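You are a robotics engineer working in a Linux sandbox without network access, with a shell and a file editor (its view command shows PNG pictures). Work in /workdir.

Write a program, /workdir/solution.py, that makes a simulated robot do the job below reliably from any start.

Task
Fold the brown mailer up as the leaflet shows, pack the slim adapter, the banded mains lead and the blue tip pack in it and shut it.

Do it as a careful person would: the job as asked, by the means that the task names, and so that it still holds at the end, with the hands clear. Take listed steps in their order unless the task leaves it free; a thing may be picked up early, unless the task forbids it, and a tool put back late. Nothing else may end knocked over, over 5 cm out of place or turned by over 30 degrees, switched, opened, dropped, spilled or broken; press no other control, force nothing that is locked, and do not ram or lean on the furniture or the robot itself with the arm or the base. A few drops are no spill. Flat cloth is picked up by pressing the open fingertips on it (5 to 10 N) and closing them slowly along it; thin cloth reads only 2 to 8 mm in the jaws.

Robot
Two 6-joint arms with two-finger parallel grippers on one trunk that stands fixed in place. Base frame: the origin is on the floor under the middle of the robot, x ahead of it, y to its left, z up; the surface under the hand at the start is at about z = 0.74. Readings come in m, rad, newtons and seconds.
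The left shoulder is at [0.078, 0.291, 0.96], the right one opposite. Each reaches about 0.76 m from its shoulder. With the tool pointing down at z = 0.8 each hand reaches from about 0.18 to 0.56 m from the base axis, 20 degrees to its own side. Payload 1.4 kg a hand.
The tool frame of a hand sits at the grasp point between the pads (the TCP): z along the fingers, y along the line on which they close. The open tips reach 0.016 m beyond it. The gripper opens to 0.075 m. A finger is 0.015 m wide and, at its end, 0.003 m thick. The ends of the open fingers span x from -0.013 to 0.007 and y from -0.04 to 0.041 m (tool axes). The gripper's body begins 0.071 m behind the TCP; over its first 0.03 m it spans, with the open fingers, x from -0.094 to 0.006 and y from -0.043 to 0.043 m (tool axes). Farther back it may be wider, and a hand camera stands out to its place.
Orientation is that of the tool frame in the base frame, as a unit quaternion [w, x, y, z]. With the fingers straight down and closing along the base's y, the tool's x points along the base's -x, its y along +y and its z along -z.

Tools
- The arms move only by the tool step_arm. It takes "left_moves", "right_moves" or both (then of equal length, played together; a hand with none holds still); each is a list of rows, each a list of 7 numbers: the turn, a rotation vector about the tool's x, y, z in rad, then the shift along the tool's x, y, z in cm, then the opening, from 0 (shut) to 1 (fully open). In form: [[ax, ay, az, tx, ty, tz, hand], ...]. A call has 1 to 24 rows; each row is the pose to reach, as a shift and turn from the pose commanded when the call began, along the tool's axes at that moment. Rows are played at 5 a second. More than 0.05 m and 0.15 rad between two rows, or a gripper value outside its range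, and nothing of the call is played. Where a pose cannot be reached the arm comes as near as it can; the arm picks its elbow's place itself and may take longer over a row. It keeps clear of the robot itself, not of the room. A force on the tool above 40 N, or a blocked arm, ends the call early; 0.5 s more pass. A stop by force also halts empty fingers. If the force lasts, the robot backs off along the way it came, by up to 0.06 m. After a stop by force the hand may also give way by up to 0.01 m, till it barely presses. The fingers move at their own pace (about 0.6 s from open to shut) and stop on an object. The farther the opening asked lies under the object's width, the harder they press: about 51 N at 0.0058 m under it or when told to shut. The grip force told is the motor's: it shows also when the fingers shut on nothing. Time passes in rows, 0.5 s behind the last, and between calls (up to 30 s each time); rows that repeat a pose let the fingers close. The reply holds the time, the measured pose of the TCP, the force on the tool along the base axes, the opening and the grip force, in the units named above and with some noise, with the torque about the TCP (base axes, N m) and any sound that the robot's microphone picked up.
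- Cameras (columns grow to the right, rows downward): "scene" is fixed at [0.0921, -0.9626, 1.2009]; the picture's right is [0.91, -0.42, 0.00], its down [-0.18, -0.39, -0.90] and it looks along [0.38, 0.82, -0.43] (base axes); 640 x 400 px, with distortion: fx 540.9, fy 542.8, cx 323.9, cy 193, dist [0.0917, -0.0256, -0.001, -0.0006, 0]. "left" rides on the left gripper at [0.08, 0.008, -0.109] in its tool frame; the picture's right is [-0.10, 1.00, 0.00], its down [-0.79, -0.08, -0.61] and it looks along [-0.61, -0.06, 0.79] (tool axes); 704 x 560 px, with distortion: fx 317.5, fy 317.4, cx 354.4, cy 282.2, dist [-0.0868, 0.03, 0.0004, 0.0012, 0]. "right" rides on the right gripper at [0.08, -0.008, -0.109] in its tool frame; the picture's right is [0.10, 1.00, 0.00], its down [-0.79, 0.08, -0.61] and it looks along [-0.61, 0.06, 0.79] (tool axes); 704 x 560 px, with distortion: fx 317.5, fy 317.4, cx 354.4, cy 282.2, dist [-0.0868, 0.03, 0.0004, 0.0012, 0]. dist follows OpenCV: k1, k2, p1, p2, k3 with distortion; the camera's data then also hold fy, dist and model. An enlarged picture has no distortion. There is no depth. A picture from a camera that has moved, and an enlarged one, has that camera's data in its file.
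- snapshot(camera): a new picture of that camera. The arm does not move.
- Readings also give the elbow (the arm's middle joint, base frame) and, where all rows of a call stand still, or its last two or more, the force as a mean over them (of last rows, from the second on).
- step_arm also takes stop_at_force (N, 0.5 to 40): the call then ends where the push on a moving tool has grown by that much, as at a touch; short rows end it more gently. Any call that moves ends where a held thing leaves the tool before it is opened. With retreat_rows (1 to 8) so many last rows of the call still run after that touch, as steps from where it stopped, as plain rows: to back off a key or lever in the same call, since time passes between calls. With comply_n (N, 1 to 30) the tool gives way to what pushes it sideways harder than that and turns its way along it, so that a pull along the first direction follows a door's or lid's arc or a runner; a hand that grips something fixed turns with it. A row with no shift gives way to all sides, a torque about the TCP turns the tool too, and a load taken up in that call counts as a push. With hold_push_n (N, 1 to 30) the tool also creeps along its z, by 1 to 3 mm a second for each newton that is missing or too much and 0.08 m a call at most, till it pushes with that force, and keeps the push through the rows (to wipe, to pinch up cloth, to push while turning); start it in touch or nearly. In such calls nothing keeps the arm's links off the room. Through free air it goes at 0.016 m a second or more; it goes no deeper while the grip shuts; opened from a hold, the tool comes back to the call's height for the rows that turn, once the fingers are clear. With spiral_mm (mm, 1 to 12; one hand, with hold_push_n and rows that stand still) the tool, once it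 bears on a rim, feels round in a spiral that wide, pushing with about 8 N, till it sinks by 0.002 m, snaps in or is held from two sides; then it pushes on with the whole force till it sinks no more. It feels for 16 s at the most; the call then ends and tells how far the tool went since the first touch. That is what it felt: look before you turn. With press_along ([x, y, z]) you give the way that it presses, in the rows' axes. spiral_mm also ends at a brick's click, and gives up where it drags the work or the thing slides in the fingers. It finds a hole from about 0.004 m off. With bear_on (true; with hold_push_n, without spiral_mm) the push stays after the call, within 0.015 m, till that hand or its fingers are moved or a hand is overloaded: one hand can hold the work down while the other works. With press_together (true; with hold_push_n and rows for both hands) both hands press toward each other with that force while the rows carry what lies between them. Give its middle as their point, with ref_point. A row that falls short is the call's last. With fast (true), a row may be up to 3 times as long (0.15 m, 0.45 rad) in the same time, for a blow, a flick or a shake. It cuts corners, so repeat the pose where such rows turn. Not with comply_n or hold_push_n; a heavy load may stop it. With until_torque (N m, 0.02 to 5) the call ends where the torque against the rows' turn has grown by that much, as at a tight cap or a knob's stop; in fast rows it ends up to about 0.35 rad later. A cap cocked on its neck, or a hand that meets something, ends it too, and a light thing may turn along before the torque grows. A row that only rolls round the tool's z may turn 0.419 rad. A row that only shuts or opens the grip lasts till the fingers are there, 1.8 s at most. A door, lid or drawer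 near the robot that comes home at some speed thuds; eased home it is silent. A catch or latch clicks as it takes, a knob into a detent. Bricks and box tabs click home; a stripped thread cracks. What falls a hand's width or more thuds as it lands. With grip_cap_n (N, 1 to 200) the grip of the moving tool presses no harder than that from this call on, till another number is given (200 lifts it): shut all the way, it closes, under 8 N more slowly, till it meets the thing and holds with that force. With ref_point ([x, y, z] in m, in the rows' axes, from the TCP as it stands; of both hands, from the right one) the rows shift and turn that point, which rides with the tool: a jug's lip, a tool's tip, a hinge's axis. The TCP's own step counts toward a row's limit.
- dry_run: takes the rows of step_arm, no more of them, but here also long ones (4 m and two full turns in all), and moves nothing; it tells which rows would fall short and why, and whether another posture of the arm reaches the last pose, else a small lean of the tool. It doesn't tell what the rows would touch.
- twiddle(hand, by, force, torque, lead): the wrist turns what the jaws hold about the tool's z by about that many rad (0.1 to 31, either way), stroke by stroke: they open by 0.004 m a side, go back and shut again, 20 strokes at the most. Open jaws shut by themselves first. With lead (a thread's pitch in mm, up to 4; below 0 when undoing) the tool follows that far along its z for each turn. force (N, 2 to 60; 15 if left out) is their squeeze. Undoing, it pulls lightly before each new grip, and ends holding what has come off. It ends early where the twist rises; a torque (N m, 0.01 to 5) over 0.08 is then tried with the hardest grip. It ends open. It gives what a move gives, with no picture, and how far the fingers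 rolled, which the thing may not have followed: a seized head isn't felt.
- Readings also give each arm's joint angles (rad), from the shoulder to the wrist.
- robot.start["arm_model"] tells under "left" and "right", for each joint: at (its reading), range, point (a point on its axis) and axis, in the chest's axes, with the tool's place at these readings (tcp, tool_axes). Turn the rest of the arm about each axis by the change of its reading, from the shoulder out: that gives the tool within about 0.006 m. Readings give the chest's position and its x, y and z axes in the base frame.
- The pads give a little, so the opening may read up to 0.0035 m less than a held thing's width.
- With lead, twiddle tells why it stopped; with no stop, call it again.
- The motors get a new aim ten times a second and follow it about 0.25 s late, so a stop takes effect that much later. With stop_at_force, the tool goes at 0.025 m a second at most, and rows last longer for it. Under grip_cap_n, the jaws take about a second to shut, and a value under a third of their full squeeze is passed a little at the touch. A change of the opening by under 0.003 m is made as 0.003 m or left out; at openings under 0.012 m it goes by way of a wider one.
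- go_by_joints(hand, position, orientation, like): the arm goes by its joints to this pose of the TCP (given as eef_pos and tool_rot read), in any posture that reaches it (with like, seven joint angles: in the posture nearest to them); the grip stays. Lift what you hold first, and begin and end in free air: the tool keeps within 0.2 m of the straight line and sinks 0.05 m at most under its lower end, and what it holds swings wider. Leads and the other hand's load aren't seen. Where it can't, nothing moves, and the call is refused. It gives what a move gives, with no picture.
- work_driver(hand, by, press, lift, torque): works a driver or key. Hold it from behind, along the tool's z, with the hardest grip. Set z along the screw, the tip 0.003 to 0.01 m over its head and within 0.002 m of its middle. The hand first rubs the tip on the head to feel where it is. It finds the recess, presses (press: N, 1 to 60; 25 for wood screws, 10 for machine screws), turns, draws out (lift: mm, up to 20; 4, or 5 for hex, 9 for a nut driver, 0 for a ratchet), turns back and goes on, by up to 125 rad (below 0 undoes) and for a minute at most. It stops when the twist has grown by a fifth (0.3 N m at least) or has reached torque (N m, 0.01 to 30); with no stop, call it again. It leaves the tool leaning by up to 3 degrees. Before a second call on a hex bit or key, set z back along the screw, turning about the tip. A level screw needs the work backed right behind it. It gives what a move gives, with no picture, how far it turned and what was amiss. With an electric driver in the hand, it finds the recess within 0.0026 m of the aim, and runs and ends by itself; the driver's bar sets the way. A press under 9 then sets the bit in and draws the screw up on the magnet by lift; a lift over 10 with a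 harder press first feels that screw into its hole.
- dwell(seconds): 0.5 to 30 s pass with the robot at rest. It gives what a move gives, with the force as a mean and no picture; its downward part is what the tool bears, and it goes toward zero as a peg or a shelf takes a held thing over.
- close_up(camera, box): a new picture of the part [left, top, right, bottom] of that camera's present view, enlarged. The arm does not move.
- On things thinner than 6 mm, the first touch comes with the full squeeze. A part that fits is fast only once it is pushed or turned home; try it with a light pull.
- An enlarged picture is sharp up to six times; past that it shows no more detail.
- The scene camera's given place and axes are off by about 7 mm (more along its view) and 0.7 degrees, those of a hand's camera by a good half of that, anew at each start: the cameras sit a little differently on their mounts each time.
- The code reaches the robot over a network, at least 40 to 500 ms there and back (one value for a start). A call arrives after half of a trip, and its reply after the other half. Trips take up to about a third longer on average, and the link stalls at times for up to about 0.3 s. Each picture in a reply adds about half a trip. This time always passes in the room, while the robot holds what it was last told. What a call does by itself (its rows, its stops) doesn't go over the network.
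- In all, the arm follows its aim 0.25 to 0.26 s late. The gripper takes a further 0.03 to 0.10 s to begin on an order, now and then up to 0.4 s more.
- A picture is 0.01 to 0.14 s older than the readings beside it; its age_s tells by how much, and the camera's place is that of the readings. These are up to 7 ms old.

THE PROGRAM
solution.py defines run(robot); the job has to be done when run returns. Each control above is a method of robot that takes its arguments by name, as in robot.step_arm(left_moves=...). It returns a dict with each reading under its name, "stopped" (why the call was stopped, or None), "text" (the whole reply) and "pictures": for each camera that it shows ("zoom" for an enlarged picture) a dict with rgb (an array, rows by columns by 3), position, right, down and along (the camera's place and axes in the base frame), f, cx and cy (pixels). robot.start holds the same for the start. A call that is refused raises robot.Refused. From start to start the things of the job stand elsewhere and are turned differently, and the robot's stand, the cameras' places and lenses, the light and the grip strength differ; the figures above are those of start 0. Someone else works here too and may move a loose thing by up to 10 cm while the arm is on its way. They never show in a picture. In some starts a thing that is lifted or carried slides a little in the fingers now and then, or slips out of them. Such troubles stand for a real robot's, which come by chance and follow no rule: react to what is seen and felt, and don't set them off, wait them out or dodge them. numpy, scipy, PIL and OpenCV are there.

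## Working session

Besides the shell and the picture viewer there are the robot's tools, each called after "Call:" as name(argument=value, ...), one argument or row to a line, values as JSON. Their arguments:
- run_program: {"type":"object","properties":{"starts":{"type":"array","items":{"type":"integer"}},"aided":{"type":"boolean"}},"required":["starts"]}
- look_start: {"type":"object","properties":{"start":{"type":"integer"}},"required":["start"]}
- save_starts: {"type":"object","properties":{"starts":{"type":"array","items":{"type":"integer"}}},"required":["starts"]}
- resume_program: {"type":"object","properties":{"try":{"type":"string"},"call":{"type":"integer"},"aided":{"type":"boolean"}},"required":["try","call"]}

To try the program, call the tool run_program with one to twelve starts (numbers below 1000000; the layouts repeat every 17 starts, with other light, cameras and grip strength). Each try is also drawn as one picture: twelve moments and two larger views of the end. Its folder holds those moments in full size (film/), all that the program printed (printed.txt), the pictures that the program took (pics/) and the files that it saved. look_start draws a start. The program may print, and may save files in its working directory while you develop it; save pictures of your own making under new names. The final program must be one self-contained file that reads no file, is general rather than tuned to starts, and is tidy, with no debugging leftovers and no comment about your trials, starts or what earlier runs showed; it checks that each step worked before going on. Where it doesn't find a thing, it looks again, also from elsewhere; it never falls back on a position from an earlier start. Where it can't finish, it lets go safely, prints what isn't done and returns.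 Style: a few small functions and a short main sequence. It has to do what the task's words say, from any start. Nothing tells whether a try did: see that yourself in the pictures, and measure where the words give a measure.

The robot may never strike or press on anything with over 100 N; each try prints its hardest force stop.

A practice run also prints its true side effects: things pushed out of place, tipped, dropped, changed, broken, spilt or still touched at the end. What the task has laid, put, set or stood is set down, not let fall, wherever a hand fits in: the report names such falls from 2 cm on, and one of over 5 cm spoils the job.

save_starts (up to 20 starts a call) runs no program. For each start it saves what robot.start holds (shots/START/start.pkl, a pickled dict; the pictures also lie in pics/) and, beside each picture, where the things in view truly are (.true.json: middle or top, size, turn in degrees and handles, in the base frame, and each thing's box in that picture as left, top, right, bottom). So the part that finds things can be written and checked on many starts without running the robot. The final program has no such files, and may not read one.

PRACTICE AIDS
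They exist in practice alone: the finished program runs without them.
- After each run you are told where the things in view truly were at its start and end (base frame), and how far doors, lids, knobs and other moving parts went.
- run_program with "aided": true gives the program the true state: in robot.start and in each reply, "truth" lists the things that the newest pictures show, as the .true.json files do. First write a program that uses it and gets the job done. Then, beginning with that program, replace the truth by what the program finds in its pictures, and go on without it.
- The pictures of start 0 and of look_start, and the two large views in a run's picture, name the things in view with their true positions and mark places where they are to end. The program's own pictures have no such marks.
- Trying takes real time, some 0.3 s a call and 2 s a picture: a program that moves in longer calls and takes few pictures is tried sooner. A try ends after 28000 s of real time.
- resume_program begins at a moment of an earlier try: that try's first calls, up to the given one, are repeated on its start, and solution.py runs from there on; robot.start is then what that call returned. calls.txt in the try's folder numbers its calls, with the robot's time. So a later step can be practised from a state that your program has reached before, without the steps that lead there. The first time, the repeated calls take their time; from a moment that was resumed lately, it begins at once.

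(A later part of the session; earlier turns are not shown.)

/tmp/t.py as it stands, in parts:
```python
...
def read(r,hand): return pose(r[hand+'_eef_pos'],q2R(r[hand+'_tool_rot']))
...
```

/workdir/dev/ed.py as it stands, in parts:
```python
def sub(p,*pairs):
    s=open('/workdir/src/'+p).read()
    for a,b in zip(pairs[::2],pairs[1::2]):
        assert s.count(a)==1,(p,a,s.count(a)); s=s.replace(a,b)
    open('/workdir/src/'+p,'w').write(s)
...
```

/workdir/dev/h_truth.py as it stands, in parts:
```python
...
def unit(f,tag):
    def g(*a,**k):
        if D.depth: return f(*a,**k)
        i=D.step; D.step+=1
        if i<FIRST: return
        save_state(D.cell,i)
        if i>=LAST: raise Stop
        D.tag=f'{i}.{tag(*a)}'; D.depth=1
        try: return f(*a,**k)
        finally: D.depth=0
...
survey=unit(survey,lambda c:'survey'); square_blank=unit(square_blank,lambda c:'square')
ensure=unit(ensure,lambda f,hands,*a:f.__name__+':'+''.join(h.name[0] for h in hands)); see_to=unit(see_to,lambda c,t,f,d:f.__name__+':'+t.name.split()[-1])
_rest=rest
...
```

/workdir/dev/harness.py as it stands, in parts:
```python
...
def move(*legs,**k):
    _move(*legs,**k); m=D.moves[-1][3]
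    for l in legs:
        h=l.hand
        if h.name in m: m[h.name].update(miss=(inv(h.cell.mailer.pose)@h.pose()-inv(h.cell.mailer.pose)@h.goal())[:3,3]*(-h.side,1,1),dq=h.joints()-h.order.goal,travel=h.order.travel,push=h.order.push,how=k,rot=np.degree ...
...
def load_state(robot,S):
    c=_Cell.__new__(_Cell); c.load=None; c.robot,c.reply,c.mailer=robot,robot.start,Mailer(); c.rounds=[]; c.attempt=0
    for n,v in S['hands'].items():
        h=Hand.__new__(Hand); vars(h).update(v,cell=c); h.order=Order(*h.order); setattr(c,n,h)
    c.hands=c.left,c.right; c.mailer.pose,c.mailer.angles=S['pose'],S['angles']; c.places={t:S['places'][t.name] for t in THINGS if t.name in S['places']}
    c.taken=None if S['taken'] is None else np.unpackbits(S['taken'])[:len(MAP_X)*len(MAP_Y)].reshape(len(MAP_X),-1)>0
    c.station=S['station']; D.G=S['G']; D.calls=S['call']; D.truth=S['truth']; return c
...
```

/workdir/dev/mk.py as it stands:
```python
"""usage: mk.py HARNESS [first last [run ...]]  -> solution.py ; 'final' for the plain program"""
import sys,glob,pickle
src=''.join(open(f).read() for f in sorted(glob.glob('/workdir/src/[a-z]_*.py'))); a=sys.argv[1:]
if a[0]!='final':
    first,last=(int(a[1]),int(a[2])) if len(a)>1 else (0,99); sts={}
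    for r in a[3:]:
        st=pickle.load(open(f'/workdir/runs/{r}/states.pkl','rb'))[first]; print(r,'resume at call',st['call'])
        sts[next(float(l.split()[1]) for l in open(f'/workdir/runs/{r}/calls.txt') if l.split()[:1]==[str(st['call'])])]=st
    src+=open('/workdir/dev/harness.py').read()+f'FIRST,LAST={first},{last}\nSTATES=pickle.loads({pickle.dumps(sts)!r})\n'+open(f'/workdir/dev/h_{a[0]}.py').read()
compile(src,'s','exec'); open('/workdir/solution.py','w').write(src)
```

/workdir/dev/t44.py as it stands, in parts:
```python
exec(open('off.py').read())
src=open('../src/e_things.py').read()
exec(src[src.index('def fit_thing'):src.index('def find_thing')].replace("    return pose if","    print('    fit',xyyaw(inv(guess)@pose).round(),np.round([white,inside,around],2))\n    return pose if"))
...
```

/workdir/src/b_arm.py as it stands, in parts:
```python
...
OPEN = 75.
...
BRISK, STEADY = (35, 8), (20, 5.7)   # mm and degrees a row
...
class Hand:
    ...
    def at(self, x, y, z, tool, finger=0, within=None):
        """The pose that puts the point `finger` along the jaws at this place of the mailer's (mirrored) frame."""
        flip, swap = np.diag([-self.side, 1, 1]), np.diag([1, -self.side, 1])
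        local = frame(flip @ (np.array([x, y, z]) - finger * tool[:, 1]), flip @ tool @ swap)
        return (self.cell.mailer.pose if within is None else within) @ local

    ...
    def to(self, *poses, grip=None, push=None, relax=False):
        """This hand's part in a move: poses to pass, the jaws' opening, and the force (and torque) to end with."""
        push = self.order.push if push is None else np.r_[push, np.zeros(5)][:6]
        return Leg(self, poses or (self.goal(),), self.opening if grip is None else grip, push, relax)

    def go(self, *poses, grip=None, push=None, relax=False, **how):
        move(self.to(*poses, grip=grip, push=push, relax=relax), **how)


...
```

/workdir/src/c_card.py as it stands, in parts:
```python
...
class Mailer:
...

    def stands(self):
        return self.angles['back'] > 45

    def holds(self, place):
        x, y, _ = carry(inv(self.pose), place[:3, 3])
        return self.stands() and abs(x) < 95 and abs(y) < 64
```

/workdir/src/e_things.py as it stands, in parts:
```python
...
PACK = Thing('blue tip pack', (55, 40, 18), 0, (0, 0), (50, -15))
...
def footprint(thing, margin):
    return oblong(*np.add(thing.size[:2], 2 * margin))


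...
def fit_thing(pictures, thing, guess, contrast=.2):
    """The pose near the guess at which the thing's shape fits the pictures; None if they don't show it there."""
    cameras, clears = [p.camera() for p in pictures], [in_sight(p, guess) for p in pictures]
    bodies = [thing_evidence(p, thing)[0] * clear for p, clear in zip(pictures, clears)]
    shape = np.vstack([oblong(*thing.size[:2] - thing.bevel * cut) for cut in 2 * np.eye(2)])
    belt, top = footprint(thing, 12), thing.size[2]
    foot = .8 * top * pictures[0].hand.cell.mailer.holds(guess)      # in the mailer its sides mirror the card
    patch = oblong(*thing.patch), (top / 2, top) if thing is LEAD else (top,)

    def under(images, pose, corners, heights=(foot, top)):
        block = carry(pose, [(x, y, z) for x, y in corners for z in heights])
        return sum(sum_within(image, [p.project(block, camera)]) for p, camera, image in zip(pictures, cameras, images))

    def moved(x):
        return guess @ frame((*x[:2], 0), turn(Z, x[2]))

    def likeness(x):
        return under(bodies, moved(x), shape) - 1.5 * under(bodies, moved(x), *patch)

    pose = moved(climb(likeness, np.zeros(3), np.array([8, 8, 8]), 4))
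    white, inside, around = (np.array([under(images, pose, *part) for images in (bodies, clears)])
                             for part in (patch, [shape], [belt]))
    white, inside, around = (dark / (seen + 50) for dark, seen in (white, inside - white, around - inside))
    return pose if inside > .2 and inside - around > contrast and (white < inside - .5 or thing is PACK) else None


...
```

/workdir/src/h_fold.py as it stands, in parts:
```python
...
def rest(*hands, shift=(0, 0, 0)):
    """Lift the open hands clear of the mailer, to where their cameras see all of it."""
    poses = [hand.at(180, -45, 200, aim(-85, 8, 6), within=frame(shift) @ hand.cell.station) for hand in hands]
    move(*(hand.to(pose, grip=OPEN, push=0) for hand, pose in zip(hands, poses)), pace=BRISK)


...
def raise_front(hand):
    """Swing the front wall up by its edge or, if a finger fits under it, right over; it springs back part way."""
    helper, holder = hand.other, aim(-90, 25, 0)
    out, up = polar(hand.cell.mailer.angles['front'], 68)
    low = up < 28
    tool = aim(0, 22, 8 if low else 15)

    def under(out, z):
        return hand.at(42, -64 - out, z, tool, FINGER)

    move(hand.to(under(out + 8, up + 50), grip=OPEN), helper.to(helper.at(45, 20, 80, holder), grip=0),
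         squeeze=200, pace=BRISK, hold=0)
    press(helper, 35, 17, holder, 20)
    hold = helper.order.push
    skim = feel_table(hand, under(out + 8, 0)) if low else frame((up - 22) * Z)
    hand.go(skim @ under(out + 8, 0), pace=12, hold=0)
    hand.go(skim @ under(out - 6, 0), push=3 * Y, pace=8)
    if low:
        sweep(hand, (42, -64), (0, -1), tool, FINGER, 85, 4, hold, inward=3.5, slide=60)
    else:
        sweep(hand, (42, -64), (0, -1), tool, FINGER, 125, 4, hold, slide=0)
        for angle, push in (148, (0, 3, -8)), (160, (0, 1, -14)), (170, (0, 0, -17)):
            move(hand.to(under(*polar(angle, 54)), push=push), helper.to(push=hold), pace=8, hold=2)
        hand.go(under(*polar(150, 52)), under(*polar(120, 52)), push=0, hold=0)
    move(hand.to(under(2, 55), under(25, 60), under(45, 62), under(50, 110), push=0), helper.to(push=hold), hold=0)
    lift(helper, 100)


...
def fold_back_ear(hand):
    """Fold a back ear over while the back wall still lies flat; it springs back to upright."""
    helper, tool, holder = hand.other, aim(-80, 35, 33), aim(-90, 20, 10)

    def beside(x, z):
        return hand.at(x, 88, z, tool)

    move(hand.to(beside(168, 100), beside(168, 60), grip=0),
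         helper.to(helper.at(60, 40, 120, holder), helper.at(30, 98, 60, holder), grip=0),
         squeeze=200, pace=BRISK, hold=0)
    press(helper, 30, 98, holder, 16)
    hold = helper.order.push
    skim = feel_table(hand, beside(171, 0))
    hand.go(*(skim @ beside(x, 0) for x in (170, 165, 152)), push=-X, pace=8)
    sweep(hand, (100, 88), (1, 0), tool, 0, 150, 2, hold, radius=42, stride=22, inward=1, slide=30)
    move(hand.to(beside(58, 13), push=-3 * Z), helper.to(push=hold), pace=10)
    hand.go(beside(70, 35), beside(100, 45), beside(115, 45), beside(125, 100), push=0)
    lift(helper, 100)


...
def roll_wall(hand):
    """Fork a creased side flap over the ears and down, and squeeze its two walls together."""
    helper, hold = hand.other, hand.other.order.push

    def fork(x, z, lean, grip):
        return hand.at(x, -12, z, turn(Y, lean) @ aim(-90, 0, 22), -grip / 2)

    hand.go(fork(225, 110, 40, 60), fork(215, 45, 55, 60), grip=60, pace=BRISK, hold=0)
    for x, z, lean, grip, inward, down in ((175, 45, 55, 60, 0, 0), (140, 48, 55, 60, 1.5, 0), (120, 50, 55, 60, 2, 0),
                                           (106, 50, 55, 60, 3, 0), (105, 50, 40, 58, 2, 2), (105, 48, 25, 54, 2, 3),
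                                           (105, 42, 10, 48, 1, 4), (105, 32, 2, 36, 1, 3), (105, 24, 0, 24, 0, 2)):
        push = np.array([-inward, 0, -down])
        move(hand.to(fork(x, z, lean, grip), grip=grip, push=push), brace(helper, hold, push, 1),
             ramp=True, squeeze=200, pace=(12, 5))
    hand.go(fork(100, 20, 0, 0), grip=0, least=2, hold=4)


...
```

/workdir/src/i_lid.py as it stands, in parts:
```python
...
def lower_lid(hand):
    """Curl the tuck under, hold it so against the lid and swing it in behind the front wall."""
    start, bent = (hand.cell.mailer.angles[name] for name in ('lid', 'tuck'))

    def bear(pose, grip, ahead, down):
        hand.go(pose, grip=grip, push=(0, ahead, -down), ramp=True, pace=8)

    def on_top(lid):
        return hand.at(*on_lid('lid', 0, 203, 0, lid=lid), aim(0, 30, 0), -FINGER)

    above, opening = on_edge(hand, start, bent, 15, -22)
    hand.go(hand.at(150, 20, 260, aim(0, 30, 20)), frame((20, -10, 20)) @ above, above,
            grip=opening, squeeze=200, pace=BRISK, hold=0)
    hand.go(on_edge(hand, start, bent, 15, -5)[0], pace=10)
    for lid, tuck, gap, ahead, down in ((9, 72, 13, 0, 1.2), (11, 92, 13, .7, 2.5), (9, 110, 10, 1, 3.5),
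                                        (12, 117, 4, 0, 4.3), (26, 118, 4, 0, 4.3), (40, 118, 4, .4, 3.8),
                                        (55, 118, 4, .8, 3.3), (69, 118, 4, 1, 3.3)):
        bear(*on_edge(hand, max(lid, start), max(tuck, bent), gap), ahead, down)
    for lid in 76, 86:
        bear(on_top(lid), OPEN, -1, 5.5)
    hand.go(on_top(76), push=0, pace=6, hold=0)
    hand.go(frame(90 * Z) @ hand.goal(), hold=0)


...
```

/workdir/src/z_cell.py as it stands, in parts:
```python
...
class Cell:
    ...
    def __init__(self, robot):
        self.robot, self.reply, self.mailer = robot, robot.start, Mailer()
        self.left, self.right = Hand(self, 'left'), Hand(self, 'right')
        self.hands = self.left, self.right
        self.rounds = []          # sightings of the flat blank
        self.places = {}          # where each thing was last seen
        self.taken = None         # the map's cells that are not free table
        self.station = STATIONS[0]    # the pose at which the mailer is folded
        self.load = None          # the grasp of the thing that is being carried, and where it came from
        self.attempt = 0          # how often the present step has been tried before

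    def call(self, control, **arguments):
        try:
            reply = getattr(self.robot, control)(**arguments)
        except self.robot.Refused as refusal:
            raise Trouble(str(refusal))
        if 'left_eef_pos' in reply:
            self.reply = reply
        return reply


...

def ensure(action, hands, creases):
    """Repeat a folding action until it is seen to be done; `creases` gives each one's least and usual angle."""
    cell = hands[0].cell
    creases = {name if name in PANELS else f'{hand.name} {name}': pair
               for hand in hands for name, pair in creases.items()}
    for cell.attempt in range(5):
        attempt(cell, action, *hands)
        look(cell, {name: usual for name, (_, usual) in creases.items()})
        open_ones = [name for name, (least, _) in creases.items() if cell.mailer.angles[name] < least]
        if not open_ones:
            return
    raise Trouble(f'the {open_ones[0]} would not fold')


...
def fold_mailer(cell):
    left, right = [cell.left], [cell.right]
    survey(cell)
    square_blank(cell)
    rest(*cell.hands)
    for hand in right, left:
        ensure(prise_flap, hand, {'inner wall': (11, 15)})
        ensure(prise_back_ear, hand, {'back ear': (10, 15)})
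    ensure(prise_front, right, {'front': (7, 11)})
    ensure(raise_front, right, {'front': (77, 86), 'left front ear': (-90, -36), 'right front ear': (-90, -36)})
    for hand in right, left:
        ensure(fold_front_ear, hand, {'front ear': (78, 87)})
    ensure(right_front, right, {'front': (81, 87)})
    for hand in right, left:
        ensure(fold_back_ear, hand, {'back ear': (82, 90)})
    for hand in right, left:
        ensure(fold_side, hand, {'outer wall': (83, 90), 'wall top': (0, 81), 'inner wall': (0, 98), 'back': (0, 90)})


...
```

View /workdir/pics/a.png

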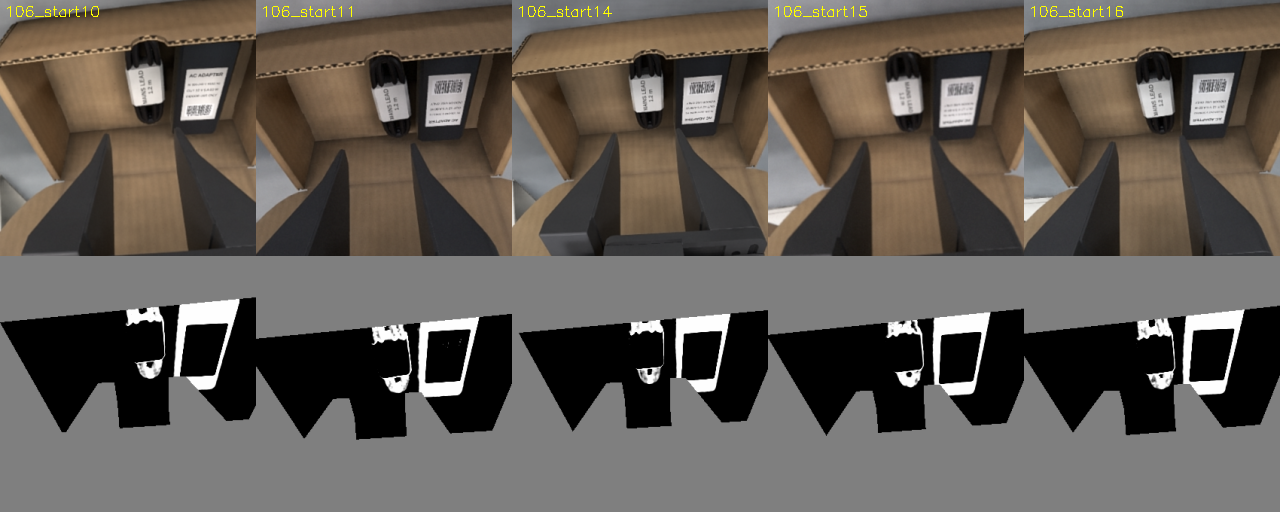

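```bash
cd /workdir; python3 - <<'E'
exec(open('dev/ed.py').read())
sub('e_things.py','''    belt, top = footprint(thing, 12), thing.size[2]
    foot = .8 * top * pictures[0].hand.cell.mailer.holds(guess)      # in the mailer its sides mirror the card
''','''    belt, top = footprint(thing, 12), thing.size[2]
    boxed = pictures[0].hand.cell.mailer.holds(guess)      # in the mailer its sides mirror the card
''','heights=(foot, top)','heights=(.8 * top * boxed, top)',
'''    return pose if inside > .2 and inside - around > contrast and (white < inside - .5 or thing is PACK) else None
''','''    stands_out = inside > .2 - .4 * boxed and inside - around > contrast
    return pose if stands_out and (white < inside - .5 or thing is PACK) else None
''')
sub('h_fold.py','''    move(*(hand.to(pose, grip=OPEN, push=0) for hand, pose in zip(hands, poses)), pace=BRISK)
''','''    move(*(hand.to(pose, grip=OPEN, push=0) for hand, pose in zip(hands, poses)), pace=BRISK, squeeze=200)
''','''    hand.go(fork(100, 20, 0, 0), grip=0, least=2, hold=4)''','''    hand.go(fork(100, 20, 0, 0), grip=0, ramp=True, least=5, hold=2)''',
'''helper.to(helper.at(45, 20, 80, holder), grip=0),
         squeeze=200, pace=BRISK, hold=0)''','''helper.to(helper.at(45, 20, 80, holder), grip=0),
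         pace=BRISK, hold=0)''',
'''helper.at(30, 98, 60, holder), grip=0),
         squeeze=200, pace=BRISK, hold=0)''','''helper.at(30, 98, 60, holder), grip=0),
         pace=BRISK, hold=0)''')
sub('i_lid.py','''            grip=opening, squeeze=200, pace=BRISK, hold=0)''','''            grip=opening, pace=BRISK, hold=0)''')
sub('z_cell.py','''        self.attempt = 0          # how often the present step has been tried before
''','''        self.attempt = 0          # how often the present step has been tried before
        self.clicks = 0           # how many have been heard
''','''            self.reply = reply
''','''            self.reply = reply
            self.clicks += reply['text'].count('click')
''','''def ensure(action, hands, creases):
    """Repeat a folding action until it is seen to be done; `creases` gives each one's least and usual angle."""
    cell = hands[0].cell
''','''def ensure(action, hands, creases, clicks=0):
    """Repeat a folding action until it is seen and heard to be done; `creases` gives their least and usual angles."""
    cell = hands[0].cell
    clicks += cell.clicks
''','''        if not open_ones:
            return
''','''        if not open_ones and (cell.clicks >= clicks or cell.attempt > 1):
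            return
''','''        ensure(fold_side, hand, {'outer wall': (83, 90), 'wall top': (0, 81), 'inner wall': (0, 98), 'back': (0, 90)})''',
'''        ensure(fold_side, hand, {'outer wall': (83, 90), 'wall top': (0, 81), 'inner wall': (0, 98), 'back': (0, 90)},
               clicks=2)''')
sub('c_card.py','''0.)


    def stands''','''0.)

    def stands''')
s=open('dev/harness.py').read().replace("c.rounds=[]; c.attempt=0","c.rounds=[]; c.attempt=0; c.clicks=0"); open('dev/harness.py','w').write(s)
s=open('dev/h_truth.py').read().replace("lambda f,hands,*a:f.__name__","lambda f,hands,*a:f.__name__").replace("D.tag=f'{i}.{tag(*a)}'","D.tag=f'{i}.{tag(*a)}'"); open('dev/h_truth.py','w').write(s)
E
grep -n "squeeze" src/*.py | cut -c1-110; grep -ohE "[0-9]+ click[^|]*" runs/1*/printed.txt runs/09*/printed.txt | sed -E 's/^[0-9]+//' | sort | uniq -c;  python3 dev/mk.py truth
```

```text
src/b_arm.py:235:def move(*legs, pace=STEADY, hold=1, least=1, ramp=False, squeeze=None):
src/b_arm.py:247:        reply = cell.call('step_arm', **rows, **({'grip_cap_n': squeeze} if squeeze else {}))
src/g_pack.py:85:    hand.go(grip=0, squeeze=30, hold=6)
src/h_fold.py:7:    move(*(hand.to(pose, grip=OPEN, push=0) for hand, pose in zip(hands, poses)), pace=BRISK, 
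src/h_fold.py:34:def prise(hand, edge, inward, tool, rise, weight=16, squeeze=5.5, ahead=0):
src/h_fold.py:48:    hand.go(stand(0, 3), grip=0, squeeze=squeeze, least=12, hold=0)
src/h_fold.py:63:    prise(hand, (60, -132), (0, 1), aim(0, 8, 0), 33, weight=20, squeeze=8.5, ahead=3)
src/h_fold.py:128:    hand.go(hand.at(62, -63, 26, aim(0, 28, 0)), grip=0, squeeze=15, hold=3)
src/h_fold.py:179:        helper.go(grip=0, squeeze=200, hold=4)
src/h_fold.py:185:    hand.go(grip=0, squeeze=200, hold=4)
src/h_fold.py:199:    hand.go(grip=0, squeeze=200, hold=3)
src/h_fold.py:223:    hand.go(grip=0, squeeze=25, hold=4)
src/h_fold.py:236:    """Fork a creased side flap over the ears and down, and squeeze its two walls together."
src/h_fold.py:248:             ramp=True, squeeze=200, pace=(12, 5))
src/h_fold.py:254:    hand.go(push=-8 * Z, grip=0, squeeze=20, least=2, hold=0)
src/i_lid.py:16:    move(*(h.to(grip=0) for h in hands), squeeze=200, hold=3)
src/i_lid.py:35:    move(*(h.to(h.at(64, 61, 142.5, aim(0, 55, 0)), grip=0, push=0) for h in hands), squeeze=2
src/i_lid.py:36:    jaws(66, 36, 44, squeeze=200, least=3, hold=0)
src/i_lid.py:54:    hand.go(grip=0, squeeze=200, hold=3)
      1  click, click
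     15  click, click 
```

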